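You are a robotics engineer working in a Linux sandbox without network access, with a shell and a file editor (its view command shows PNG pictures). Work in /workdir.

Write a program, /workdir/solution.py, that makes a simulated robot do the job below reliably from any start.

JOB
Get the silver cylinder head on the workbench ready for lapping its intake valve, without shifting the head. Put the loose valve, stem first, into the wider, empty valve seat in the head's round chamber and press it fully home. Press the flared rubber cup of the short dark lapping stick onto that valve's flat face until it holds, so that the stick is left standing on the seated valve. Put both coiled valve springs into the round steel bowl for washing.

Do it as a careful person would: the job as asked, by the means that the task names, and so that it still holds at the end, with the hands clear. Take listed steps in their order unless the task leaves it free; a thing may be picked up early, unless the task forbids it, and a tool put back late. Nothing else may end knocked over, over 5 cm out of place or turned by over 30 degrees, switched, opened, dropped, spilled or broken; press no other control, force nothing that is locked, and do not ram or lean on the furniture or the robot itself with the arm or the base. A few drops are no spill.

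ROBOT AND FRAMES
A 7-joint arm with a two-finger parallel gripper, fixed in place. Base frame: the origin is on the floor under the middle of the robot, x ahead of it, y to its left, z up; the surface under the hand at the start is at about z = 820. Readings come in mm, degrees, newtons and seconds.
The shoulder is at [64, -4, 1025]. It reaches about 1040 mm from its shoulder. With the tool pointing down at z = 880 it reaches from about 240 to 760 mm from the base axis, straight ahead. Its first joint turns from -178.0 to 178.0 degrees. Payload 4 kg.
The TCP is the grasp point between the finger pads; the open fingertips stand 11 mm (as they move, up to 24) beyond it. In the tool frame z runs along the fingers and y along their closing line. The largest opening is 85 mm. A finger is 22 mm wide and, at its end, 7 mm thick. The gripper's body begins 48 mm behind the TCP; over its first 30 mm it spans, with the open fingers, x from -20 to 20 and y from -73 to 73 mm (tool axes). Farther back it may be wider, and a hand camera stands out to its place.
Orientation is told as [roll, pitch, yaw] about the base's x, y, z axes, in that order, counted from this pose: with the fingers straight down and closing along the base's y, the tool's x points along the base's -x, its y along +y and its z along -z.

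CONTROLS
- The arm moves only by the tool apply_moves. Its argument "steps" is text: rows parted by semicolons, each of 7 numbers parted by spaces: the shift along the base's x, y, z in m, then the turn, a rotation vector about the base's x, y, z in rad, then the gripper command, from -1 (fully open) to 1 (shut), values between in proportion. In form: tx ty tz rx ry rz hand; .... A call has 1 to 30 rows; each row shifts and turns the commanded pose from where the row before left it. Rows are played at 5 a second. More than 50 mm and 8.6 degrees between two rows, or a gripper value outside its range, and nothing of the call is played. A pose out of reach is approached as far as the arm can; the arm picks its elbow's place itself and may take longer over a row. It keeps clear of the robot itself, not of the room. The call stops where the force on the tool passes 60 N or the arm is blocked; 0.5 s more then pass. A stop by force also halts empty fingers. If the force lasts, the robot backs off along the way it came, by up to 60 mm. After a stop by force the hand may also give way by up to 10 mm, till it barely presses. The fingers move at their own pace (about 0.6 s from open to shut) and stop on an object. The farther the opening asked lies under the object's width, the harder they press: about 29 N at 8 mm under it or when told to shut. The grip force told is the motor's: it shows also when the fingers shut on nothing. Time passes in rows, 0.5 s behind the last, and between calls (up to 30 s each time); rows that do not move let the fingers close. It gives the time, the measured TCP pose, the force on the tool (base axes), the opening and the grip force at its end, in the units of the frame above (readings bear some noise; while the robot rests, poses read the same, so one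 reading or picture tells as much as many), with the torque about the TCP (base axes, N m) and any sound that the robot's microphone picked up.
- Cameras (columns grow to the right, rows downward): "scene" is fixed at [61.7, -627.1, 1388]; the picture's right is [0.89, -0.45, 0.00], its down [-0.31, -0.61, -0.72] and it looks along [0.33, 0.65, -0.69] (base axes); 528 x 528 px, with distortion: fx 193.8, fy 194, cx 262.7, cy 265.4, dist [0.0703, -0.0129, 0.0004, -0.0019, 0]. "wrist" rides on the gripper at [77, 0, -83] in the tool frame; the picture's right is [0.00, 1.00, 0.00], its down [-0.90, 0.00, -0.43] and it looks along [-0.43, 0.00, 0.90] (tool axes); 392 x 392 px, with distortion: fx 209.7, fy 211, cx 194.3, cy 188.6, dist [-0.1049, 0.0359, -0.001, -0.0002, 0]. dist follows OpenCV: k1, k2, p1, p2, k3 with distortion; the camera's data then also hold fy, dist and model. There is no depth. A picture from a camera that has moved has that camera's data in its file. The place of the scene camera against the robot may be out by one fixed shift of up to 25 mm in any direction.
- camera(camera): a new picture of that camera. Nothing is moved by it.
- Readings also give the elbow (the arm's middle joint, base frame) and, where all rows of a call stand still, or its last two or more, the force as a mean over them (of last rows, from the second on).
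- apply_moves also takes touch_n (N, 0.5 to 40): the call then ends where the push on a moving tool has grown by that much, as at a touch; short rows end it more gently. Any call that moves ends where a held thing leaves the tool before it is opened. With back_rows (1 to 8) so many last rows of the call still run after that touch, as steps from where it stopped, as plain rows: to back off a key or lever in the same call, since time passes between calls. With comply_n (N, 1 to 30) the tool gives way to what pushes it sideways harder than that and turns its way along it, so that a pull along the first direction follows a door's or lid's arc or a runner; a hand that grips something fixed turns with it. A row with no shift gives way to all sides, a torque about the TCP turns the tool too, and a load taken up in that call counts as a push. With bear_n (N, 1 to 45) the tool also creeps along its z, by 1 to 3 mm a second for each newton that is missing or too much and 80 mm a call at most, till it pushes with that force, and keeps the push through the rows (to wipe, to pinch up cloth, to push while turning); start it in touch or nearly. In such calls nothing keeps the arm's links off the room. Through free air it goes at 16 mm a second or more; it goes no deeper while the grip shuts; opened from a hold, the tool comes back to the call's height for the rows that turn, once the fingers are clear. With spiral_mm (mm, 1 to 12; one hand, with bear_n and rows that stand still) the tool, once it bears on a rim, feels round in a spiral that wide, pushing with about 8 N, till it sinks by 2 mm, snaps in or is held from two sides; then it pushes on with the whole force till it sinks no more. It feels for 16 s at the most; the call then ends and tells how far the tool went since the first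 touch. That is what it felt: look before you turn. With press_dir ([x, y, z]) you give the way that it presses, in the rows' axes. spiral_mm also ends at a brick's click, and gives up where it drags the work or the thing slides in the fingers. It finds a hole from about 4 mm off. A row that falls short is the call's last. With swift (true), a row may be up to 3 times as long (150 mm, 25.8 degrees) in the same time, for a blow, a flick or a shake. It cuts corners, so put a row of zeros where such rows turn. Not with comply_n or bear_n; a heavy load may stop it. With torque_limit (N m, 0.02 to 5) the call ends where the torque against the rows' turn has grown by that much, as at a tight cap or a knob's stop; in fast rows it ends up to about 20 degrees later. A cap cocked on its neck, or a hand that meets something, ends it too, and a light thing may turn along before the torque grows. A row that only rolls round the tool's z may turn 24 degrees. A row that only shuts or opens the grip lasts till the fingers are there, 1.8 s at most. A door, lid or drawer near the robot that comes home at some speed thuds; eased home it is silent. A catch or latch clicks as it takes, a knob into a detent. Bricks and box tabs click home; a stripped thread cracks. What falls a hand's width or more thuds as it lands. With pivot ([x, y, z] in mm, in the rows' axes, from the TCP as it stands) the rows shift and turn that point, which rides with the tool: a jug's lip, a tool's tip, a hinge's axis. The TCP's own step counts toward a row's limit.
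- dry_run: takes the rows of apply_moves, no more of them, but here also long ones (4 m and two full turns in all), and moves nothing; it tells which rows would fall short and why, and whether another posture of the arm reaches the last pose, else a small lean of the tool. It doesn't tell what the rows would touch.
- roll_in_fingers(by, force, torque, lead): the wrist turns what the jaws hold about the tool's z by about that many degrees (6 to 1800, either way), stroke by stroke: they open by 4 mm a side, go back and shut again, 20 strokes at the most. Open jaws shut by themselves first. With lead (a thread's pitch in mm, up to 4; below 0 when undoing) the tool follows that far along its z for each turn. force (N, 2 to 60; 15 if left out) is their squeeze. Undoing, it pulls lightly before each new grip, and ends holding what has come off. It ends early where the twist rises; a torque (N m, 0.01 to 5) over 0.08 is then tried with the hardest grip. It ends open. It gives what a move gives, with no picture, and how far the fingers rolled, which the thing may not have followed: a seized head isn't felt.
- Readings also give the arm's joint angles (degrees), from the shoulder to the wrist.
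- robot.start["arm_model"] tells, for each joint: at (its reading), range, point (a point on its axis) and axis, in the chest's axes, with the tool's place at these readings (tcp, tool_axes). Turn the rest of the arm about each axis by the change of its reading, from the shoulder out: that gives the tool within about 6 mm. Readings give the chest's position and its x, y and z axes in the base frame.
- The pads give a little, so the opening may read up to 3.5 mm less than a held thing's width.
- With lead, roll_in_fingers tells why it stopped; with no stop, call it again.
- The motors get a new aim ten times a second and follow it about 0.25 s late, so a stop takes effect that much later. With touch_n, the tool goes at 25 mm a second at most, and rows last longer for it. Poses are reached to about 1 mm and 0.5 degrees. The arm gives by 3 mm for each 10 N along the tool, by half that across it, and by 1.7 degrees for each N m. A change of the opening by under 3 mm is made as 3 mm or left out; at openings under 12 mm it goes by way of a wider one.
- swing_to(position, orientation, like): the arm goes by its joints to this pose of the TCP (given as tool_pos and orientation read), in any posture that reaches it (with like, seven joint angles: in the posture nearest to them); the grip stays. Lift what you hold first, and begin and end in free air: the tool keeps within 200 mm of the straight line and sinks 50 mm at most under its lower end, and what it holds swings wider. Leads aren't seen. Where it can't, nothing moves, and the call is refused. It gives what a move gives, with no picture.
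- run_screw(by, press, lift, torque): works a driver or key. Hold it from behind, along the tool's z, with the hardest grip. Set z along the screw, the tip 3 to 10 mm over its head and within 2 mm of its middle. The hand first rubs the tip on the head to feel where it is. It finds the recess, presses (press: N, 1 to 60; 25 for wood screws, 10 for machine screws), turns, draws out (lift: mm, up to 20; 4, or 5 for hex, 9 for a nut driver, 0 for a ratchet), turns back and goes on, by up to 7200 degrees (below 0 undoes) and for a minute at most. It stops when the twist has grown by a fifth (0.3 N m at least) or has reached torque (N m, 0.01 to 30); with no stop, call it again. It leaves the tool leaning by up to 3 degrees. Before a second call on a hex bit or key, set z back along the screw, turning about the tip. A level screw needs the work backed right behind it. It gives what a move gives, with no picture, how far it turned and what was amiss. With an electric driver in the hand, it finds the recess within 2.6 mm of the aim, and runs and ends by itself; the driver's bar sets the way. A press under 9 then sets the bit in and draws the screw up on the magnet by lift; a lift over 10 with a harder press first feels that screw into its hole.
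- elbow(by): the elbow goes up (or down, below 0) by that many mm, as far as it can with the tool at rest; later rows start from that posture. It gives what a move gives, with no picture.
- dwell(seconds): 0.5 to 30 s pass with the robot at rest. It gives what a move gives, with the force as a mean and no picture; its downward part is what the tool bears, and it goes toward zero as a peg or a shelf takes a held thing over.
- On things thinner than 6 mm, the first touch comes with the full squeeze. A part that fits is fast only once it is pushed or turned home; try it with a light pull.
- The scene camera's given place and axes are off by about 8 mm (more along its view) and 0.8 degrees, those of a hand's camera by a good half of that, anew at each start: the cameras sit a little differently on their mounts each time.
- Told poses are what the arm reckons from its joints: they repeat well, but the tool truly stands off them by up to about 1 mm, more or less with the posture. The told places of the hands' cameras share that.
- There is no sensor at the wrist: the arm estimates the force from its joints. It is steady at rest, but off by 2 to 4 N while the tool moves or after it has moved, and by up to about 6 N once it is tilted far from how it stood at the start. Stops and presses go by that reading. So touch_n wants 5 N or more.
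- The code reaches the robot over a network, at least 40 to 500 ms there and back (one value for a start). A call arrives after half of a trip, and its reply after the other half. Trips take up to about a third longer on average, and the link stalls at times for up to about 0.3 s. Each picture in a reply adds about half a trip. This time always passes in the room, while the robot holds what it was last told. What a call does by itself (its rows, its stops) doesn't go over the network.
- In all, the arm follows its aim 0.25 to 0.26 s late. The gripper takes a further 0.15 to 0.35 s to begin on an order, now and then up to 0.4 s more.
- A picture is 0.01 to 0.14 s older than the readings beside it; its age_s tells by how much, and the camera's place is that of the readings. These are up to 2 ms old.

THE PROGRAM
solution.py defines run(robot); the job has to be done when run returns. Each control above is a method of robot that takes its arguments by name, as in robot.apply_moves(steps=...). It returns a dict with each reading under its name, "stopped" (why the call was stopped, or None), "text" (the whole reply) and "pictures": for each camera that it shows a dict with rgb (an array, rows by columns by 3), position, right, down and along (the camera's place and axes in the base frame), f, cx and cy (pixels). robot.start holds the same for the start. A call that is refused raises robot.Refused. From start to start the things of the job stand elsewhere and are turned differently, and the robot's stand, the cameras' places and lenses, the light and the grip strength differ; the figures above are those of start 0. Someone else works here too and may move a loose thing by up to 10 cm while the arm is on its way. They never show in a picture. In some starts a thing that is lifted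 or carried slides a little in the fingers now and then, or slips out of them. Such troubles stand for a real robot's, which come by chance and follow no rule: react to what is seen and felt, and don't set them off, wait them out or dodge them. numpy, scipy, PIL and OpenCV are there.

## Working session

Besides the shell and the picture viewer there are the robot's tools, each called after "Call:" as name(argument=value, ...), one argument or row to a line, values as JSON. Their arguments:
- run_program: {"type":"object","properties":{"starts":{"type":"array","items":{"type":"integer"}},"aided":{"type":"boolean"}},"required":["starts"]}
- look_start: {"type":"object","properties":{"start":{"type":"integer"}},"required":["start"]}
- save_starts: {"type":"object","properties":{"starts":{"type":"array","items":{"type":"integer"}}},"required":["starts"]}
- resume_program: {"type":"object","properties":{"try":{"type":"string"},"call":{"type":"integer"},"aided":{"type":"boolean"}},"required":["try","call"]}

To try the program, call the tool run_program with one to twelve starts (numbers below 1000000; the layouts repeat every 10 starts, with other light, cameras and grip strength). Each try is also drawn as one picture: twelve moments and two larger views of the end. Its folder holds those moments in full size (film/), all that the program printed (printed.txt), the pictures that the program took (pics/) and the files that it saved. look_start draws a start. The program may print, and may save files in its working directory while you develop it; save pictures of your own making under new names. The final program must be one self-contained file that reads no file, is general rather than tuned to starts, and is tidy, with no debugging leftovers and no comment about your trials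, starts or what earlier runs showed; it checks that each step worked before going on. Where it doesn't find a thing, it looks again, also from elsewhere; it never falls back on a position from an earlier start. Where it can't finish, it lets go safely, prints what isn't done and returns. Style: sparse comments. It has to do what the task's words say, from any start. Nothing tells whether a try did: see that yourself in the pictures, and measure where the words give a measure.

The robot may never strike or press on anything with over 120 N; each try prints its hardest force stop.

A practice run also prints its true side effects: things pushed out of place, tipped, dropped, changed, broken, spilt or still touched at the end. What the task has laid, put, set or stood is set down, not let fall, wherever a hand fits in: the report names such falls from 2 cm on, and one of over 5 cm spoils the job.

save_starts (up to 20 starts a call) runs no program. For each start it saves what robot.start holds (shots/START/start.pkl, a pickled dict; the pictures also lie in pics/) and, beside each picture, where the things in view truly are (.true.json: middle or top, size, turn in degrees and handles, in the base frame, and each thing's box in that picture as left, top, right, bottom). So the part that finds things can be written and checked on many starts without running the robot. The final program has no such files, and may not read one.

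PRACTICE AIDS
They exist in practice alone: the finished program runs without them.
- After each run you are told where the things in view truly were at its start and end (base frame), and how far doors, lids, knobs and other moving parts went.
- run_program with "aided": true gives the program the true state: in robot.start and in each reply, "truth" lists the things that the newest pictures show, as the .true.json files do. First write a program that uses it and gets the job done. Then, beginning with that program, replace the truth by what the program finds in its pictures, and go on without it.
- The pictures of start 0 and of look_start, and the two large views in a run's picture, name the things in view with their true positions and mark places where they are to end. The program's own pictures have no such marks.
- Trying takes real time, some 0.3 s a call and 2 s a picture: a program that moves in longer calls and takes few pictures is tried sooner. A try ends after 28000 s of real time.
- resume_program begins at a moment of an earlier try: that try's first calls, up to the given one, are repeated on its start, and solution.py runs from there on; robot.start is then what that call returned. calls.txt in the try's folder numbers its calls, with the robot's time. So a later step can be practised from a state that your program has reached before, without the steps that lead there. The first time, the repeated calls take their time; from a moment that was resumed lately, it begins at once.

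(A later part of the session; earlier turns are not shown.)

```bash
cd /workdir; cat dev/p1_geometry.py dev/p3_motion.py
```

```text
"""Seats the intake valve, sticks the lapping stick onto it and puts both valve springs into the bowl.

Lengths are in mm and angles in degrees, in the robot's base frame unless said otherwise.
"""
import contextlib
import copy
import functools
import itertools
from collections import namedtuple

import cv2
import numpy as np
from scipy import fft, ndimage, optimize
from scipy.spatial.transform import Rotation as Rot

X, Y, Z = np.eye(3)
DOWN = np.diag([-1.0, 1.0, -1.0])
SHOULDER = np.array([64.0, -4.0, 1025.0])
BENCH_Z = 820.0
LOW, HIGH = 60.0, 205.0  # travelling heights over the bench: among the parts, and over cans and bottles
STILL = np.zeros(6)


class Stuck(Exception):
    """A step cannot be done."""


class Dropped(Exception):
    """The held part has left the fingers."""

    def __init__(self, kind):
        super().__init__(f"the {kind} slipped out of the fingers")
        self.kind = kind


# ---------------------------------------------------------------- geometry

def unit(v):
    v = np.asarray(v, float)
    return v / np.maximum(np.linalg.norm(v, axis=-1, keepdims=True), 1e-9)


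def apart(a, b):
    """Distance in plan."""
    return float(np.hypot(a[0] - b[0], a[1] - b[1]))


def wrap(angle):
    return (angle + 180) % 360 - 180


def turn(axis, angle):
    return cv2.Rodrigues(unit(axis) * np.radians(angle))[0]


def heading(yaw, pitch=0.0):
    a, b = np.broadcast_arrays(np.radians(yaw), np.radians(pitch))
    return np.stack([np.cos(a) * np.cos(b), np.sin(a) * np.cos(b), np.sin(b)], -1)


def bearing(v):
    return float(np.degrees(np.arctan2(v[1], v[0])))


def tool_axes(yaw, lean=0.0):
    """Fingers down and turned by yaw; a lean below 0 swings the fingertips toward the camera's side."""
    return turn(Z, yaw) @ turn(Y, -lean) @ DOWN


def yaw_of(R):
    return bearing(R[:, 1]) - 90


def easy_yaw(p):
    """The yaw that leaves the wrist in the middle of its range, with the camera on the far side."""
    return bearing(p - SHOULDER) + 180


def within_reach(p, R):
    """The pose itself, or else drawn toward the robot till the wrist gets there."""
    wrist = p - 305 * R[:, 2] - SHOULDER
    excess = np.hypot(*wrist[:2]) - np.sqrt(max(725 ** 2 - wrist[2] ** 2, 0))
    return p - max(excess, 0) * unit(wrist * [1, 1, 0]), R


def reachable(p, R):
    return apart(within_reach(p, R)[0], p) < 4


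def transit(p0, R0, p1, R1):
    """Poses from one pose to another that do not wind up the wrist: it never circles the forearm's line."""
    y0, y1 = yaw_of(R0), yaw_of(R1)
    spin0, spin1 = wrap(y0 - easy_yaw(p0)), wrap(y1 - easy_yaw(p1))
    swing = spin1 - spin0 + wrap(easy_yaw(p1) - easy_yaw(p0))
    start, end = turn(Z, -y0) @ R0, turn(Z, -y1) @ R1
    tilt = Rot.from_matrix(end @ start.T).as_rotvec()
    bow = max(-25 - np.degrees(np.arcsin((start + end)[0, 2] / 2)), 0) * (spin0 * spin1 < -100)
    count = int(min(24, max(apart(p0, p1) / 30, (abs(swing) + bow) / 14, np.degrees(np.linalg.norm(tilt)) / 14))) + 2
    return [(p0 + t * (p1 - p0),
             turn(Z, y0 + t * swing) @ turn(Y, -bow * np.sin(np.pi * t)) @ cv2.Rodrigues(t * tilt)[0] @ start)
            for t in np.linspace(0, 1, count)]


def cheapest(rated):
    return [option for _, option in sorted(rated, key=lambda pair: pair[0])]


def corners(x, y, z):
    return np.array(list(itertools.product(x, y, z)), float)


def to_base(pose, q):
    """Points of a level frame at pose = (x, y, z, yaw), in the base frame."""
    return pose[:3] + np.asarray(q, float) @ turn(Z, pose[3]).T


def to_local(pose, P):
    return np.asfortranarray((P - pose[:3]) @ turn(Z, pose[3]))


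def box_distance(q, low, high):
    d = np.maximum(np.subtract(low, q), q - high)
    return np.linalg.norm(np.maximum(d, 0), axis=-1) + np.minimum(d.max(-1), 0)


def prism_distance(q, plan, top):
    normals = unit(np.roll(plan, -1, 0) - plan)[:, ::-1] * [1, -1]
    sideways = (q[..., :2] @ normals.T - (plan * normals).sum(1)).max(-1)
    return box_distance(np.stack([sideways, q[..., 2]], -1), (-np.inf, -np.inf), (0, top))


def line_distance(q, a, b):
    q, ab = q - a, np.subtract(b, a)
    return np.linalg.norm(q - np.clip(q @ ab / (ab @ ab), 0, 1)[..., None] * ab, axis=-1)


# ---------------------------------------------------------------- shapes

def ring(x, y, r, sign, step=2.0):
    """Edge points (x, y, nx, ny, sign) on a circle; sign 1 is brighter outside, -1 inside, 0 either."""
    n = heading(np.linspace(0, 360, max(12, int(2 * np.pi * r / step)), endpoint=False) + 0.1)[:, :2]
    return np.c_[(x, y) + r * n, n, np.full(len(n), sign)]


def side(a, b, sign, step=2.0):
    """Edge points on a line; outside is to the right of the way from a to b."""
    a, b = np.array(a, float), np.array(b, float)
    p = np.linspace(a, b, max(2, int(np.linalg.norm(b - a) / step)))
    d = unit(b - a)
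    return np.c_[p, np.tile([d[1], -d[0], sign], (len(p), 1))]


def rounded_box(a, b, r, sign):
    arcs = ring(0, 0, r, sign, 3.0)
    arcs[:, :2] += np.sign(arcs[:, :2]) * [a - r, b - r]
    return np.vstack([arcs] + [side((k * a, k * (r - b)), (k * a, k * (b - r)), sign, 3.0) for k in (1, -1)]
                     + [side((k * (a - r), k * b), (k * (r - a), k * b), sign, 3.0) for k in (1, -1)])


class Body:
    """A turned part. Its profile lists (distance from the top end, radius, edge sign from there on)."""

    def __init__(self, profile, face=None):
        self.s, self.r, signs = np.array(profile, float).T
        self.length, self.face = self.s[-1], face
        points = np.c_[self.s, self.r]
        normals = np.r_[[[-1, 0]], unit(np.diff(points, axis=0))[:, ::-1] * [-1, 1], [[1, 0]]]
        sides, rims = [], []
        for i, (p, before, n) in enumerate(zip(points, normals, normals[1:])):
            if before[0] * n[1] - before[1] * n[0] < -0.3:
                angles = np.linspace(0, 2 * np.pi, int(max(12, 4 * p[1])), endpoint=False) + 0.05
                rims += [(*p, *unit(before + n), signs[i], a) for a in angles]
            if n[1] > 0.2:
                count = int(max(1, np.linalg.norm(points[i + 1] - p) / 1.5))
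                sides += [(*(p + (points[i + 1] - p) * (k + 0.5) / count), *n, signs[i], hand)
                          for k in range(count) for hand in (-1, 1)]
        self.sides, self.rims = np.array(sides), np.array(rims)
        self.stations = np.linspace(0, self.length, 12)

    def radius(self, s):
        return np.interp(s, self.s, self.r)

    def rings(self, top, axis, stations):
        around = heading(np.arange(0, 360, 30))[:, :2] @ np.linalg.svd(axis[None])[2][1:]
        return top + stations[:, None, None] * axis + self.radius(stations)[:, None, None] * around

    def points(self, top, axis):
        return np.r_[self.rings(top, axis, self.stations).reshape(-1, 3), top + self.stations[:, None] * axis]

    def distance(self, top, axis, P):
        along = (P - top) @ axis
        out = np.linalg.norm(P - top - along[:, None] * axis, axis=1)
        gaps = np.hypot(along[:, None] - self.stations, np.maximum(out[:, None] - self.radius(self.stations), 0))
        inside = np.interp(along, self.s, self.r, 0, 0) - out
        return np.where(inside > 0, -inside, gaps.min(1))

    def outline(self, top, axis, view):
        """Pixels, normals and edge signs of the outline; the sign is nan where it is hidden."""
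        eye = view.pose()[0]
        level = (eye - top) @ axis
        away = top + level * axis - eye
        s, r, ns, nr, sign, _ = np.r_[self.sides, self.rims].T
        k = len(self.sides)
        sin = (-ns[:k] * (s[:k] - level) / nr[:k] - r[:k]) / max(np.linalg.norm(away), 1e-3)
        keep = np.r_[np.abs(sin) < 0.95, np.ones(len(self.rims), bool)]
        sin = np.clip(sin, -1, 1)
        cos = np.r_[self.sides[:, 5] * np.sqrt(1 - sin ** 2), np.cos(self.rims[:, 5])]
        out = np.outer(cos, np.cross(axis, unit(away))) + np.outer(np.r_[sin, np.sin(self.rims[:, 5])], unit(away))
        P = top + s[:, None] * axis + r[:, None] * out
        ray = unit(P - eye)
        N = ns[:, None] * axis + nr[:, None] * out
        across = unit(np.cross(np.cross(axis, out[k:]), ray[k:]))
        N[k:] = across * np.sign((across * N[k:]).sum(1))[:, None]
        t = np.r_[-np.geomspace(0.6, 70, 20), np.geomspace(0.6, 70, 20)]
        q = (P + 0.2 * N - top)[:, None] + t[:, None] * ray[:, None]
        along = q @ axis
        keep &= ((q * q).sum(2) - along ** 2 >= np.interp(along, self.s, self.r, 0, 0) ** 2 - 1e-6).all(1)
        if self.face is not None and level < -5:
            rim = s == self.s[0]
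            N[rim] *= np.sign((N * out).sum(1))[rim, None]
            keep, sign = keep | rim, np.where(rim, self.face, sign)
        uv = view.project(P)
        return uv, unit(view.project(P + 0.3 * N) - uv), np.where(keep, sign, np.nan)

    def silhouette(self, top, axis, view):
        rims = view.project(self.rings(top, axis, self.s))
        mask = np.zeros(view.gray.shape, np.uint8)
        for pair in zip(rims, rims[1:]):
            cv2.fillConvexPoly(mask, cv2.convexHull(np.int32(8 * np.vstack(pair))), 255, cv2.LINE_AA, 3)
        return mask / 255

    def footprint(self):
        """The outline from above when it lies along x, centred."""
        s, r, ns, nr, sign, hand = self.sides.T
        ends = [side((0, self.r[0] - 1), (0, 1 - self.r[0]), sign[0], 1.5),
                side((self.length, 1 - self.r[-1]), (self.length, self.r[-1] - 1), sign[-1], 1.5)]
        return np.vstack([np.c_[s, r * hand, ns, nr * hand, sign]] + ends) - [self.length / 2, 0, 0, 0, 0]


# The head's frame lies on its top face, with x toward the chain slot.
HEAD = np.vstack([ring(29.28, -32.58, 4.18, 1), ring(-29.52, -32.66, 4.16, 1), ring(31.19, 27.22, 4.16, 1),
                  ring(-32.62, 27.13, 4.57, 1), ring(74.11, -39.49, 2.75, 1), ring(-3.71, 0.28, 26.98, 1),
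                  side((62.69, -38), (62.56, 42), 1), side((47.57, 42), (47.7, -38), 1),
                  side((51.5, -41.96), (59, -41.96), 1), side((59, 46.66), (51.5, 46.66), 1),
                  side((74.17, -14), (70.73, 48), -1), side((62, 56.48), (44, 56.48), -1),
                  side((81.88, -46), (83.13, -32), -1)])
HEAD_HEIGHT = 90.0
HEAD_PLAN = np.array([(-54, -36), (-28, -51), (84, -51), (86, 10), (72, 56), (20, 60), (-55, 58), (-63, 38)])
HEAD_STUDS = [((-17, -57, -44), (16, 0, -11)), ((-27.5, -90, -29), (-23.5, 0, -25)), ((22, -93, -29), (26, 0, -25)),
              ((-29, 0, -58), (-25, 85, -54)), ((13, 0, -26), (17, 82, -22))]
HEAD_SOLIDS = [np.array([(x, y, z) for x, y in HEAD_PLAN for z in (-HEAD_HEIGHT, -2)])]
HEAD_SOLIDS += [corners(*zip(*box)) for box in HEAD_STUDS]
GUIDE = np.array([-0.58, -13.13, -32.0])
SEAT = np.array([-0.58, -13.13, -8.5])
EXHAUST = np.array([-0.5, 13.0, -8.5])
BARE_PATCH = np.array([36.0, -3.0, 0.0])


def depth_in_head(q):
    """How deep points of the head's frame lie in the metal under its top face, between chamber and chain slot."""
    x, y, z = q.T
    return np.maximum(np.min([-z, np.hypot(x + 3.7, y - 0.3) - 27, 47 - x, x + 40, 40 - np.abs(y)], 0), 0)


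BOWL_RIM, BOWL_FLOOR, BOWL_HEIGHT = ring(0, 0, 72.5, -1, 3.0), ring(0, 0, 55.5, -1, 3.0), 59.0
TRAY, TRAY_HEIGHT = np.r_[rounded_box(119.8, 79.8, 31, -1), rounded_box(109.5, 69.5, 21, 1)], 44.0

TULIP = [(0, 12.4, 1), (1.2, 12.4, 1), (3.2, 10.3, 1), (4.2, 7.5, 1), (5.5, 5, 1), (7.5, 3.6, 1), (10, 3, 1),
         (13, 2.5, 1)]
STEM = [(61.8, 2.5, 1), (63, 2, 1), (64.2, 2, 1), (65.2, 2.5, 1), (67.1, 2.5, 1), (67.8, 1.9, 1)]
SOCKET = [(1.2, 5.8, 1), (15.3, 5.8, 1), (15.4, 3.7, 1)]
GLINT = [(1.2, 3.4, -1), (15.3, 3.4, -1), (15.4, 1.9, 0), (54.9, 1.9, 1)]
CUP = [(54.9, 3.7, 1), (55, 4.7, 1), (62.5, 5.9, 1), (64, 7.2, 1), (65.2, 8.9, 1), (66, 8.9, 1)]
SPRING = Body([(0, 9.7, 1), (36, 9.7, 1)])
HELD_BODIES = {"valve": Body(TULIP + STEM, face=0), "stick": Body(SOCKET + CUP, face=0), "spring": SPRING}
WIDTHS = {"valve": 25.0, "stick": 12.0, "spring": 20.5}

# How a part can rest: its looks then, the height of its top end, its pitch, where along it to grip,
# the score that shadows and other things can reach, and whether it looks so in the tray and the bowl too.
Rest = namedtuple("Rest", "kind body rise pitch grip doubt on_steel", defaults=[True])
RESTS = [Rest("valve", Body(TULIP + [(18.4, 2.5, 1), (18.5, 1.9, -1), (68, 1.8, -1)]), 12.4, -8.4, 0.7, 0.42),
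         Rest("valve", Body([(0, 2.4, 0)] + [(68 - s, r, 1) for s, r, _ in TULIP[::-1]], face=-1), 68, -90, None, 0.5),
         Rest("stick", Body(SOCKET + CUP, face=-1), 66, -90, 10, 0.42),
         Rest("stick", Body(GLINT + CUP[1:]), 5.8, 2.7, 8.3, 0.46),
         Rest("spring", SPRING, 36, -90, 10, 0.48),
         Rest("spring", Body([(0, 6, 1), (0.05, 6, 0), (0.1, 9.7, 0), (36, 9.7, 0)], face=1), 36, -90, 10, 0.66, False),
         Rest("spring", SPRING, 10.3, 0, 18, 0.58),
         Rest("retainer", Body([(0, 6, 1), (3.5, 6, 1), (3.6, 9.3, 1), (7, 9.3, 1)]), 7, -90, None, 0.32)]


def fingertip(gap):
    return float(np.interp(gap, [0, 25, 45, 65, 85], [23.8, 23.6, 21.7, 17.8, 11.3]))


def finger_parts(gap):
    """Convex parts of both fingers, in the tool frame."""
    g, t = gap / 2, fingertip(gap)
    base = corners((-15, 15), (g, g + 25), (t - 59, t - 40))
    parts = [np.r_[corners((-11, 11), (g, g + 7.5), (t,)), corners((-11, 11), (g, g + 13), (t - 40,))], base,
             np.r_[base, corners((-19, 19), (8, 60 + gap / 6.5), (-95, -65))]]
    return parts + [p * [1, -1, 1] for p in parts]


@functools.lru_cache(None)
def hand_points(gap):
    """Points all over the hand, its camera and the wrist, in the tool frame."""
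    wrist = np.vstack([44 * heading(np.arange(0, 360, 45)) + z * Z for z in (-100, -350)])
    parts = finger_parts(gap) + [wrist, corners((30, 98), (-18, 18), (-117, -85)),
                                 corners((-53, -30), (-18, 18), (-115, -82)), corners((0, 75), (-45, 45), (-180, -145))]
    points = np.vstack(parts + [np.linspace(a, b, 2 + int(np.linalg.norm(a - b) / 5))
                                for part in parts for a, b in itertools.combinations(part, 2)])
    cell = np.select([points[:, 2:] > -18, points[:, 2:] > -125], [4.0, 11.0], 30.0)
    return points[np.unique(np.c_[np.round(points / cell), cell], axis=0, return_index=True)[1]]


# ---------------------------------------------------------------- motion

class Bench:
    """What is known of the things that the hand has to keep clear of."""

    def __init__(self, scene_camera):
        self.z, self.scene_camera = BENCH_Z, np.array(scene_camera, float)
        self.head = self.bowl = self.tray = None
        self.parts = []

    def note(self, kind, parts, around, radius):
        """Replaces what was known of such parts around a place."""
        self.parts = [p for p in self.parts if p.kind != kind or apart(p.middle, around) > radius] + parts

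    def in_bowl(self, place):
        return self.bowl is not None and apart(place, self.bowl) < 62

    def outside_tray(self, P):
        return box_distance(to_local(self.tray, P)[..., :2], (-89, -49), (89, 49)) - 31

    def in_tray(self, place):
        return self.tray is not None and self.outside_tray(np.r_[place[:2], self.z]) < -10

    def floor_at(self, place):
        return self.z + (4 if self.in_bowl(place) else 2 if self.in_tray(place) else 0)

    def outside_head(self, P):
        q = to_local(self.head, P)
        return np.min([prism_distance(q, HEAD_PLAN, -2)] + [box_distance(q, *box) for box in HEAD_STUDS], 0) - 2

    def beside_known(self, P):
        """Which points of the bench lie under or beside the head, the bowl or the tray."""
        beside = self.outside_head(P) < 40
        if self.bowl is not None:
            beside |= np.hypot(*(P - self.bowl[:3]).T[:2]) < 100
        if self.tray is not None:
            beside |= self.outside_tray(P) < 25
        return beside

    def nooks(self):
        """Places at the feet of the head, the bowl and the tray, which are hidden from most sides."""
        sides = [(self.head, [(0, -85, 0), (110, 0, 0), (0, 105, 0), (-90, 0, 0)]),
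                 (self.bowl, 80 * heading(np.arange(0, 360, 90))),
                 (self.tray, [(0, -85, 0), (125, 0, 0), (0, 85, 0), (-125, 0, 0), (-70, 0, 0), (70, 0, 0)])]
        return [place for pose, places in sides if pose is not None for place in to_base(pose, places)]

    def clearance(self, P, but=None):
        """The least distance of the points from all that stands on the bench, as far as it is under 65."""
        gaps = [np.linalg.norm(P - self.scene_camera, axis=1) - 120]
        P = P[P[:, 2] < self.z + HEAD_HEIGHT + 65]
        low, high = P.min(0, initial=1e4), P.max(0, initial=-1e4)

        def near(place, size):
            return place is not None and box_distance(place[:3], low, high) < size + 65

        if near(self.head, 140):
            gaps.append(self.outside_head(P))
        if near(self.bowl, 90):
            out = np.hypot(*(P - self.bowl[:3]).T[:2])
            gaps.append(line_distance(np.c_[out, P[:, 2] - self.z], (59, 4), (69, BOWL_HEIGHT - 3)) - 4)
        if near(self.tray, 150):
            out = self.outside_tray(P)
            gaps.append(line_distance(np.c_[out, P[:, 2] - self.z], (-17, 2), (-5, TRAY_HEIGHT - 3)) - 3)
        gaps += [part.body.distance(*part.pose(), P) for part in self.parts
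                 if part is not but and near(part.middle, 40)]
        return float(min(gap.min(initial=65) for gap in gaps))


class Arm:
    """Moves the hand, keeps its readings and notices when a held part is lost."""

    def __init__(self, robot, bench):
        self.robot, self.bench, self.held, self.opening = robot, bench, None, 85.0
        self.take(robot.start)
        self.camera = Camera(robot.start["pictures"]["wrist"], self.p, self.R)

    def take(self, reply):
        self.p = np.array(reply["tool_pos"], float)
        self.R = Rot.from_euler("xyz", reply["orientation"], degrees=True).as_matrix() @ DOWN
        self.gap, self.stopped, self.text = reply["finger_gap"], reply["stopped"], reply["text"]
        self.joints, self.elbow = np.array(reply["joint angles"], float), reply["elbow"]
        if self.held and (self.gap < 2.5 or "left the tool" in self.text):
            kind, self.held = self.held.part.kind, None
            raise Dropped(kind)

    def rows(self, path, step, angle=8.0):
        rows, p0, R0 = [], self.p, self.R
        for p, R in path:
            w = Rot.from_matrix(R @ R0.T).as_rotvec()
            n = int(max(np.linalg.norm(p - p0) / step, np.degrees(np.linalg.norm(w)) / angle)) + 1
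            rows += [np.r_[(p - p0) / 1000, w] / n] * n
            p0, R0 = p, R
        return rows

    def steps(self, rows):
        return ";".join(" ".join(f"{v:.6f}" for v in (*row, 1 - self.opening / 42.5)) for row in rows)

    def play(self, rows, **options):
        for i in range(0, len(rows), 30):
            self.take(self.robot.apply_moves(steps=self.steps(rows[i:i + 30]), **options))
            if self.stopped:
                break

    def follow(self, path, step=45.0):
        self.play(self.rows(path, min(step, 30) if self.held else step) + [STILL] * 2)
        if self.stopped or np.linalg.norm(self.p - path[-1][0]) > 25:
            raise Stuck("the arm did not get where it was sent")

    def shift(self, by, step=20.0):
        self.follow([(self.p + by, self.R)], step)

    def settle(self, p, R, tolerance=0.4):
        for _ in range(3):
            self.follow([(p, R)], 15)
            if np.linalg.norm(self.p - p) < tolerance:
                break

    def feel(self, p, R, force, step):
        """Moves toward p till the hand touches something; tells whether it did."""
        self.play(self.rows([(p, R)], step), touch_n=force)
        return bool(self.stopped)

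    def sink(self, depth):
        """Goes down in short steps, gentler than a stop by force; tells whether it got all the way."""
        aim, count = self.p[2], int(np.ceil(depth / 2.1))
        for _ in range(count):
            aim -= depth / count
            self.play([np.r_[0, 0, -depth / count / 1000, 0, 0, 0], STILL])
            if self.stopped or self.p[2] > aim + 1.1:
                return False
        return True

    def press(self, force):
        self.play([STILL] * 6, bear_n=force, press_dir=[0, 0, -1])

    def grip(self, opening):
        self.held, self.opening = None, opening
        self.play([STILL] * 4)

    def cramped(self):
        return np.abs(self.joints[::2]).max() > 145 or self.joints[5] < -25 or self.elbow[2] < SHOULDER[2] + 50

    def unwind(self):
        """Rises and takes up a posture high over the bench that leaves every joint room."""
        top, roll = self.bench.z + 290, self.joints[6]
        heights = np.arange(self.p[2] + 25, top - 30, 25)
        turns = np.linspace(0, np.clip(roll, -150, 150) - roll, len(heights) + 1)[1:]
        path = [within_reach(np.r_[self.p[:2], z], turn(Z, a) @ self.R) for z, a in zip(heights, turns)]
        self.play(self.rows(path, 30))
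        if self.p[2] < top - 90:
            return
        for angle in (np.clip(bearing(self.p - SHOULDER), -40, 40), 0.0):
            p = np.r_[SHOULDER[:2], top] + 460 * heading(angle)
            orientation = Rot.from_matrix(tool_axes(angle + 180, -18) @ DOWN.T).as_euler("xyz", degrees=True)
            with contextlib.suppress(self.robot.Refused):
                self.take(self.robot.swing_to(position=p.tolist(), orientation=orientation.tolist(),
                                              like=[float(angle), 30, 0, 80, 0, 70, 0]))
                return

    def points(self, p, R, opening=None):
        """Points of the hand and of what it holds, at a pose."""
        if opening is None and self.held:
            return p + np.r_[hand_points(round(self.gap)), self.held.points()] @ R.T
        return p + hand_points(round(self.opening if opening is None else opening)) @ R.T

    def fits(self, p, R, opening, but=None):
        return reachable(p, R) and self.bench.clearance(self.points(p, R, opening), but) > 2

    def route(self, p, R):
        """The lowest way to a pose that stays well over everything."""
        least = self.bench.z + (LOW if self.held or apart(p, self.p) < 130 else HIGH)
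        for height in least + np.arange(0, 300, 20):
            path = transit(np.r_[self.p[:2], max(self.p[2], height)], self.R, np.r_[p[:2], max(p[2], height)], R)
            path = [within_reach(*pose) for pose in path]
            swept = (self.points(*pose) for pose in path)
            if all(P[:, 2].min() > least and self.bench.clearance(P) > 16 for P in swept):
                return path + [(p, R)]
        return None

    def plan(self, options):
        """The route to the first option that the arm can follow, and that option: a list of poses."""
        if self.cramped():
            self.unwind()
        near = (o for o in options if all(reachable(*pose) for pose in o))
        for poses in itertools.islice(near, 20):
            path = self.route(*poses[0])
            if path:
                reply = self.robot.dry_run(steps=self.steps(self.rows(path + poses[1:], 1000, 180)))
                if "would fall short" not in reply["text"]:
                    return path, poses
        return None, None

    def take_route(self, path):
        """Follows a route, feeling its way down where things may stand; tells whether it got to the end."""
        self.follow(path[:-1])
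        p, R = path[-1]
        blocked = p[2] < min(self.p[2], self.bench.z + HIGH) - 35 and self.feel(p, R, 12, 15)
        self.follow([path[-2 if blocked else -1]])
        return not blocked

    def travel(self, options):
        """Goes to the first pose of the first possible option and returns that option."""
        path, poses = self.plan(options)
        if path is None or not self.take_route(path):
            raise Stuck("no clear way there")
        return poses

    def visit(self, p, R, room=16):
        """Goes to a pose if it leaves that much room and can be reached; tells whether it did."""
        free = apart(p, SHOULDER) > 170 and self.bench.clearance(self.points(p, R)) > room
        path = free and self.plan([[(p, R)]])[0]
        return bool(path) and self.take_route(path)

    def view(self):
        return View(self.robot.camera(camera="wrist")["pictures"]["wrist"], self.p, self.R, self.gap, self.camera)

    def aim(self, target, height, spin, lean):
        """The pose at a height over the bench from which the camera sees the target clear of the fingers."""
        R, (place, axes) = tool_axes(easy_yaw(target) + spin, lean), self.camera.mount()
        ray, beside = R @ axes @ [0, -0.35 if self.held else -0.1, 1], target - R @ place
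        return beside + ray * (self.bench.z + height - beside[2]) / ray[2], R

    def look(self, target, stands, count):
        """Pictures of a place from the first few possible stands: (height, spin, lean)."""
        if not self.held:
            self.opening = 85.0
        return list(itertools.islice((self.view() for stand in stands if self.visit(*self.aim(target, *stand))), count))
```

```bash
cd /workdir; sed -n 1,400p dev/p4_job.py
```

```text
# ---------------------------------------------------------------- the job

SWEEPS = [(460, -18, (40, 13, -14, -41)), (560, -42, (-45, -20, 5, 30, 55)), (380, -12, (75, 45, 15, -15, -45, -70))]
HEAD_STANDS = [(210, 0, -25), (140, 0, -40), (160, -80, -20), (160, 80, -20), (170, 0, 0), (160, 40, -45),
               (160, -40, -45)]
PART_STANDS = [(225, 35, -42), (225, -50, -10), (225, -35, -42), (225, 50, -10), (225, 0, -25), (225, 20, -55),
               (225, -20, -55), (225, 90, -10), (225, -90, -10), (220, 0, 0), (220, 80, -45), (220, -80, -45)]
SEAT_STANDS = [(175, 0, -22), (175, 40, -25), (175, -40, -25), (200, 0, -35)]
SIDE_STANDS = [(185, 35, -55), (185, -35, -55), (185, 0, -55), (225, 60, -50), (225, -60, -50)]
TOP_STANDS = [(225, 0, -18), (225, 40, -25), (225, -40, -25), (225, 90, -18), (225, -90, -18), (225, 0, -5)]


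class Job:
    def __init__(self, robot):
        self.robot = robot
        self.bench = Bench(robot.start["pictures"]["scene"]["position"])
        self.arm = Arm(robot, self.bench)
        self.overview, self.last_seen, self.setbacks = [], {}, 0
        self.fitted = []  # points of the parts that are in place on the head
        self.checked = []  # possible parts that have been inspected
        self.failed = []  # places where the part being fetched was not got hold of
        self.blocked = []  # tool poses that did not lead to a grip

    # finding things

    def sweep(self, radius, lean, bearings):
        """Pictures from an arc high over the bench."""
        middle = np.r_[SHOULDER[:2], self.bench.z + 290]
        return [self.arm.view() for angle in bearings
                if self.arm.visit(middle + radius * heading(angle), tool_axes(angle + 180, lean), 60)]

    def find_head(self):
        bench = self.bench
        self.arm.unwind()
        for sweep, rise in itertools.product(SWEEPS, (0, 35, -35)):
            if rise == 0:
                views = self.sweep(*sweep)
                self.overview += views
            fits = [head_in(view, BENCH_Z + HEAD_HEIGHT + rise, range(0, 360, 4)) for view in views]
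            pose, share = max(fits, key=lambda fit: fit[1], default=(None, 0))
            if share > 0.45:
                bench.head = pose
                close, sides = self.arm.look(pose[:3], HEAD_STANDS, 5), self.arm.look(pose[:3], SIDE_STANDS, 2)
                if self.calibrate(self.overview + close + sides):
                    self.overview += close[:1] + sides
                    self.find_tray(self.overview)
                    bench.bowl = next(iter(self.rough_bowls(self.overview)), None)
                    return True
                bench.head = None
        return False

    def calibrate(self, views):
        """Fits the head's pose and the camera's mount together to where each view has the head."""
        bench, camera = self.bench, self.arm.camera
        camera.fix, marks = np.zeros(6), []
        for view in views:
            pose, share = head_in(view, bench.head[2], bench.head[3] + np.array([-3, 0, 3]), bench.head)
            if share > 0.45:
                marks.append((view, flat_outline(HEAD, pose, view)[0]))
        if len(marks) < 4:
            return False

        def misfit(x):
            camera.fix = x[4:]
            errors = [(flat_outline(HEAD, x[:4], view)[0] - uv)[view.shows(uv)].ravel() for view, uv in marks]
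            return np.r_[np.arcsinh(np.concatenate(errors)) / 6, (x / sigma)[4:]]

        sigma = np.array([20, 20, 15, 10, 5, 5, 10, 0.5, 0.5, 0.5])
        fit = optimize.least_squares(misfit, np.r_[bench.head, np.zeros(6)], x_scale=sigma)
        good = np.median(np.abs(fit.fun)) < 0.2
        camera.fix = fit.x[4:] * good
        if good:
            bench.head, bench.z = fit.x[:4], fit.x[2] - HEAD_HEIGHT
        return good

    def refit_head(self, views):
        """The head's pose as it appears from where the hand now is."""
        pose, share = fit_flat(HEAD, self.bench.head, (2, 2, 0.5, 0.5), views)
        return pose if share > 0.4 else self.bench.head

    def find_tray(self, views, near=None):
        found = [(score, view, pose) for view in views
                 for score, pose in find_flat(TRAY, self.bench.z + TRAY_HEIGHT, view, range(0, 180, 4), 2.0, 1, near)]
        score, view, pose = max(found, key=lambda f: f[0], default=(0, None, None))
        if score > 0.52:
            self.bench.tray = fit_flat(TRAY, pose, (10, 10, 0.01, 5), [view])[0]

    def rough_bowls(self, views, least=0.42, near=None):
        z, poses = self.bench.z + BOWL_HEIGHT, []
        found = [f for view in views for f in find_flat(BOWL_RIM, z, view.steel(), [0], 2.0, 2, near)]
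        for score, pose in sorted(found, key=lambda f: -f[0]):
            if score > least and all(apart(pose, other) > 60 for other in poses):
                poses.append(pose)
        return poses

    def bowl_places(self):
        if self.bench.bowl is not None:
            yield self.bench.bowl
        for sweep in SWEEPS:
            yield from self.rough_bowls(self.sweep(*sweep))[:3]

    def bowl_in(self, view, near):
        """The bowl's pose from a picture that looks into it, or None."""
        bench = self.bench
        for _, pose in find_flat(BOWL_FLOOR, bench.z + 4, view, [0], 2.0, 2, near):
            pose, share = fit_flat(BOWL_FLOOR, pose, (5, 5, 0.01, 0.01), [view])
            pose[2] = bench.z + BOWL_HEIGHT
            rim = contrast(view.steel(), *flat_outline(BOWL_RIM, pose, view), 3 * view.scale(pose[:3]))
            if share > 0.4 and (rim is None or rim[0] > 0.15):
                return pose
        return None

    def look_into_bowl(self):
        """Finds the bowl anew and returns the springs in it."""
        bench = self.bench
        for guess in self.bowl_places():
            for _ in range(2):
                views = self.clear_views(self.arm.look(np.r_[guess[:2], bench.z + 30], self.varied(TOP_STANDS), 2))
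                pose = next((p for p in (self.bowl_in(v, guess) for v in views[::-1]) if p is not None), None)
                if pose is not None and apart(pose, guess) < 30:
                    springs = [p for p in self.candidates("spring", views, pose)
                               if p.score > 0 and apart(p.middle, pose) < 62]
                    bench.bowl = pose
                    bench.note("spring", springs, pose, 160)
                    return springs
                guess = next(iter(self.rough_bowls(views)), None) if pose is None else pose
                if guess is None:
                    break
                bench.bowl = guess
        raise Stuck("the bowl is not to be found")

    def clear_views(self, views):
        """Copies of the views, in blue light, with the head and the held part left out."""
        views = [view.blue() for view in views]
        for view in views:
            for solid in HEAD_SOLIDS:
                view.hide(to_base(self.bench.head, solid))
            if self.arm.held:
                view.hide(view.p + self.arm.held.points() @ view.R.T)
        return views

    def plausible(self, place):
        return 200 < apart(place, SHOULDER) < 950 and apart(place, self.bench.head) < 560

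    def candidates(self, kind, views, near=None):
        """Possible parts of a kind in the views, the likeliest first."""
        bench, rough = self.bench, []
        for rest, view in itertools.product((r for r in RESTS if r.kind == kind), views):
            for pose in rough_poses(rest, view, bench.z + 1, near):
                part = Part(rest, pose[[0, 1, 3]], bench.floor_at(pose))
                possible = self.plausible(pose) and (rest.on_steel or part.floor == bench.z)
                if possible and part.rate([view]) > -0.3 and part.fit([view]) > -0.15:
                    part.score += part.rate(views)
                    rough.append(part)
        parts = distinct(rough, lambda a, b: a.rest is b.rest and apart(a.at(0), b.at(0)) < 6)[:10]
        for part in parts:
            part.score = part.fit(views) - 0.08 * max(self.failures(part) - 1, 0)
        return distinct(parts, lambda a, b: line_distance(a.middle, b.at(0), b.at(b.body.length)) < 16)

    def openness(self, place, stand):
        """How well the line of sight from a stand to a place clears the head and the rims."""
        bench, (p, R) = self.bench, self.arm.aim(place, *stand)
        ray = p + R @ self.arm.camera.place - place
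        line = place + np.outer(bench.z - place[2] + np.array([TRAY_HEIGHT, BOWL_HEIGHT, HEAD_HEIGHT]), ray / ray[2])
        return min(bench.outside_head(line[2]), 50) + 2 * min(bench.clearance(line[:2]), 20)

    def varied(self, stands):
        """The stands, beginning with other ones after each setback."""
        first = 2 * self.setbacks % 6
        return stands[first:] + stands[:first]

    def inspect(self, kind, place, again=True):
        """Looks closely at a place; returns the parts of a kind there that are still to be fetched."""
        bench, place = self.bench, np.r_[place[:2], self.bench.z + 20]
        stands = self.varied(sorted(PART_STANDS, key=lambda stand: -self.openness(place, stand)))
        views = self.clear_views(self.arm.look(place, stands, 2))
        if bench.tray is None or apart(place, bench.tray) < 200:
            self.find_tray(views, place)
        parts = [part for part in self.candidates(kind, views, place) if part.score > 0][:2 if kind == "spring" else 1]
        bench.note(kind, parts, place, 120 if kind == "spring" else np.inf)
        if any(bench.in_tray(part.middle) and not part.standing for part in parts):
            self.note_retainers(views, place)
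        parts = [part for part in parts if self.wanted(part)]
        if again and parts and apart(parts[0].middle, place) > 70:
            return self.inspect(kind, parts[0].middle, False)
        return parts

    def note_retainers(self, views, place):
        """The springs' small retainers are in the tray too, low enough to matter only beside a lying part."""
        bench = self.bench
        bench.note("retainer", [], place, np.inf)
        bench.parts += [part for part in self.candidates("retainer", views, place)
                        if part.score > 0 and bench.in_tray(part.middle) and bench.clearance(part.middle[None]) > 6][:2]

    def failures(self, part):
        return sum(apart(part.middle, place) < 8 for place in self.failed)

    def wanted(self, part):
        return part.kind != "spring" or not self.bench.in_bowl(part.middle)

    def follow_up(self, kind, views):
        """Inspects the likeliest places that wide views show, each of them once."""
        done = [other.middle for other in self.checked if other.kind == kind]
        parts = [part for part in self.candidates(kind, self.clear_views(views))
                 if part.score > -0.15 and self.wanted(part) and all(apart(part.middle, place) >= 15 for place in done)]
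        for part in parts[:2]:
            self.checked.append(part)
            yield self.inspect(kind, part.middle)

    def turned_up(self, kind, changes):
        """Inspects the parts that are new in the overview; one that is plainly new counts even if it looks unusual."""
        parts = self.candidates(kind, self.clear_views(view.only_changed() for view in changes))
        for part in parts:
            part.score += part.newness(changes)
        parts = [part for part in parts if part.score > 0.3 and self.wanted(part)]
        for part in distinct(parts, lambda a, b: apart(a.middle, b.middle) < 60)[:2]:
            yield self.inspect(kind, part.middle)
            if part.newness(changes) > 0.65:
                self.bench.note(kind, [part], part.middle, 15)
                yield [part]

    def on_head(self, kind, changes):
        bench = self.bench
        views = [copy.copy(view) for view in changes if view.shows(view.project(bench.head[None, :3]))]
        for view, part in itertools.product(views, self.fitted):
            view.hide(part)
        parts = perched(kind, views, bench.head) if len(views) > 1 else []
        bench.note(kind, parts, bench.head, 100)
        return parts

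    def searches(self, kind):
        """What ever wider searches turn up: where it last was, where the overview has changed, and all over."""
        if kind in self.last_seen:
            yield self.inspect(kind, self.last_seen[kind])
            changes = [self.arm.view().since(old, self.bench.head[2]) for old in self.overview
                       if self.arm.visit(old.p, old.R)]
            yield from self.turned_up(kind, changes)
            yield self.on_head(kind, changes)
        yield from self.follow_up(kind, self.overview)
        for place in sorted(self.bench.nooks(), key=lambda p: apart(p, self.last_seen.get(kind, self.bench.head)))[:8]:
            yield self.inspect(kind, place)
        for sweep in SWEEPS:
            yield from self.follow_up(kind, self.sweep(*sweep))

    def find(self, kind):
        parts = next(filter(None, self.searches(kind)), None)
        if parts is None:
            raise Stuck(f"the {kind} is not to be found")
        return parts

    def bare_places(self, near):
        """Places in easy reach that the overview shows as bare wood, away from unknown things; the best first."""
        bench = self.bench
        cells = corners(range(80, 880, 5), range(-760, 760, 5), (bench.z,))
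        pixels = [(view, view.project(cells)) for view in self.overview]
        seen = np.array([view.shows(uv) for view, uv in pixels])
        tint = np.array([view.tint(uv) for view, uv in pixels])
        usual = np.median(tint[seen & (bench.outside_head(cells) < 200)], 0)
        wood = (seen & (np.linalg.norm(tint - usual, axis=-1) < 0.1)).any(0)
        bare, safe = (5 * ndimage.distance_transform_edt(free.reshape(160, -1)).ravel()
                      for free in (wood, wood | bench.beside_known(cells)))
        detour = np.linalg.norm(2 * cells - near - bench.head[:3], axis=1)
        merit = 1.5 * np.minimum(bare, 70) + np.minimum(safe, 130) - detour / 20
        easy = (cells[:, :2] % 40 == 0).all(1) & (np.abs(np.hypot(*(cells - SHOULDER).T[:2]) - 520) < 125)
        return cells[easy][np.argsort(-merit[easy])[:16]]

    # taking and leaving things

    def tried(self, p, R):
        """The extra cost of a tool pose like those that have not led to a grip."""
        return 25 * sum(apart(p, q) < 30 and np.trace(R @ S.T) > 2.4 for q, S in self.blocked)

    def grasps(self, part):
        """The ways to grip a part that leave room for the hand, the best first: (poses, hold, opening)."""
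        bench, rated = self.bench, []
        for (cost, hold), slack in itertools.product(holds(part), (20, 13, 8)):
            point, R, opening = part.at(hold.s), hold.R, hold.width + slack
            height, slope = point[2] - part.floor, abs(R[2, 0]) + 1e-6
            depth = max(0.8 * height, height - 2.5) - (opening / 2 + 7.5) * abs(R[2, 1])
            if depth < (0.8 if hold.serves else 2.2):
                continue
            inset = min(11, depth / 2 / slope)
            cover = min(11.7, (depth - inset * slope) / -R[2, 2])
            p = point - R @ [np.sign(R[2, 0]) * (inset - 11) + hold.aside, 0, fingertip(hold.width) - cover]
            room = min(bench.clearance(self.arm.points(p + rise * Z, R, opening), part) for rise in (0, 15, 35, 55))
            if room > 1.5:
                cost += abs(wrap(yaw_of(R) - easy_yaw(point))) / 40 - min(room, 12) - slack / 3
                cost += self.tried(p, R)
                rated.append((cost, ([(p + 50 * Z, R), (p, R)], hold, opening)))
        options = cheapest(rated)
        return [option for i, option in enumerate(options) if not any(option[1] is other[1] for other in options[:i])]

    def way_out(self, part):
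        """The sideways shift that a part needs before it is lifted: none, unless it lies under something."""
        def headroom(shift):
            return min(self.bench.clearance(part.points() + shift + rise * Z, part) for rise in (36, 50, 70))

        if headroom(0) > -2:
            return np.zeros(3)
        return 3 * Z + max(45 * heading(np.arange(0, 360, 30)), key=lambda shift: headroom(shift) + headroom(shift / 2))

    def grasp(self, part):
        """Takes a part up; None if there is no way to grip it, False if the try failed."""
        arm = self.arm
        options = self.grasps(part)
        arm.opening = WIDTHS[part.kind] + 20
        path, poses = arm.plan(option[0] for option in options)
        if path is None:
            return None
        _, hold, opening = next(option for option in options if option[0] is poses)
        self.last_seen[part.kind] = part.middle
        if not arm.take_route(path):
            self.blocked.append(poses[1])
            return False
        before = copy.copy(part)
        if part.floor < self.bench.head[2]:
            if part.fit([arm.view().blue()], (5, 3, 2, 2)) < -0.25 or apart(part.middle, before.middle) > 6:
                part.x = before.x
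                if not self.failures(part):  # it may have been moved; a second inspection settles that
                    return False
        spin = turn(Z, 0 if part.standing else part.x[2] - before.x[2])
        p = part.at(hold.s) + spin @ (poses[1][0] - before.at(hold.s))
        R = spin @ poses[1][1]
        arm.grip(opening)
        arm.settle(p + 45 * Z, R, 0.8)
        if not arm.feel(p + 3 * Z, R, 8, 5):
            arm.settle(p, R, 0.6)
        if arm.p[2] < p[2] + 6:
            arm.grip(0)
            if abs(arm.gap - hold.width) < 3:
                self.bench.parts.remove(part)
                arm.held = Held(part, hold, arm.p, arm.R)
                free, up = arm.p + self.way_out(part), Z if part.rest.pitch > -20 else -part.pose()[1]
                arm.follow([(free, arm.R), (free + 45 * up, arm.R)], 10)
                return True
            arm.grip(opening)
        self.blocked.append((p, R))
        arm.shift(50 * Z)
        return False

    def strokes(self, part, way):
        """Yields (cost, poses) for shut fingers that push a part one way from behind, or drag it from above."""
        arm, body = self.arm, part.body
        spots = [0, 28, body.length - 16] if part.standing else [2, body.length / 2, body.length - 6]
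        leans, rolls = (0, -12, 12, -25, -45), (0, -12, 12, -25, 25)
        for s, spin, lean, roll in itertools.product(spots, range(-150, 151, 30), leans, rolls):
            point, radius = part.at(s), body.radius(s)
            R = tool_axes(easy_yaw(point) + spin, lean) @ turn(X, roll)
            tips = corners((-11, 11), (-7.5, 7.5), (fingertip(0),)) @ R.T
            lowest = tips[tips[:, 2] < tips[:, 2].min() + 1].mean(0)
            behind = point - lowest - way * (radius + ((tips - lowest) @ way).max() + 5)
            behind[2] = max(part.floor + 2, point[2] - 10) - lowest[2]
            starts = [(s / 2 if part.standing else 20 * (radius < 4), behind, 0)]
            if roll == 0 and (s == 0 if part.standing else radius > 5):
                starts.append((25, point - lowest + 4 * way + (2 if part.standing else radius + 2) * Z, 7))
            for cost, p, sink in starts:
                over, stops = p - 60 * R[:, 2], p + np.outer(range(0, 69, 17), way)
                ahead = len(list(itertools.takewhile(lambda q: arm.fits(q, R, 0, part), stops))) - 1
                approach = [*np.linspace(p + sink * Z / 3, over, 4), over + 40 * Z]
                if ahead > 1 and all(arm.fits(q, R, 0) for q in approach):
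                    cost += abs(spin) / 20 + abs(lean) / 5 + abs(roll) / 2.5 - 5 * ahead + self.tried(p - sink * Z, R)
                    yield (cost - min(self.bench.clearance(arm.points(p, R, 0), part), 8),
                           [(over, R), (p - sink * Z, R), (stops[ahead] - sink * Z, R)])

    def nudge(self, part):
        """Moves a part that cannot be gripped toward free bench; one that stands may topple."""
        arm, bench, rated = self.arm, self.bench, []
        if part.floor > bench.head[2]:
            raise Stuck(f"the {part.kind} lies on the head where it cannot be gripped")
        home = bench.tray[:3] if bench.in_tray(part.middle) else self.bare_places(part.middle)[0]
        for way in heading(np.arange(0, 360, 30)):
            free = [bench.clearance(part.points() + k * way, part) for k in (0, 15, 30, 45, 60)]
            strays = apart(part.middle + 60 * way, home) > max(apart(part.middle, home) - 10, 200)
            if min(free) > min(free[0], 5) - 1 and not (strays and free[0] > 30):
                gain = np.mean(free) / 1.5 + bench.clearance(part.points() + 60 * way + 50 * Z, part) / 3
                gain += 10 * way @ unit(home - part.middle)
                rated += [(cost - gain, poses) for cost, poses in self.strokes(part, way)]
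        arm.opening = 0.0
        _, (start, R), (end, _) = arm.travel(cheapest(rated))
        self.blocked.append((start, R))
        touched = arm.feel(start + 12 * Z, R, 8, 5) or arm.feel(start, R, 6, 1.5)
        if arm.p[2] < start[2] + 10:
            arm.feel(arm.p - 1.5 * touched * Z, R, 10, 1.5)
            arm.feel(arm.p + end - start, R, 12, 5)
        self.last_seen[part.kind] = part.middle + arm.p - start
        arm.shift(-50 * R[:, 2])

    def fetch(self, kind):
        """Finds a part and takes it up; one that rests awkwardly is first moved to a better place."""
        self.failed = []
        for _ in range(10):
            parts = self.find(kind)
            taken = next((result for result in map(self.grasp, parts) if result is not None), None)
            if taken is None:
                self.arm.unwind()
                taken = self.grasp(parts[0])
            if taken is None:
                self.nudge(parts[0])
```

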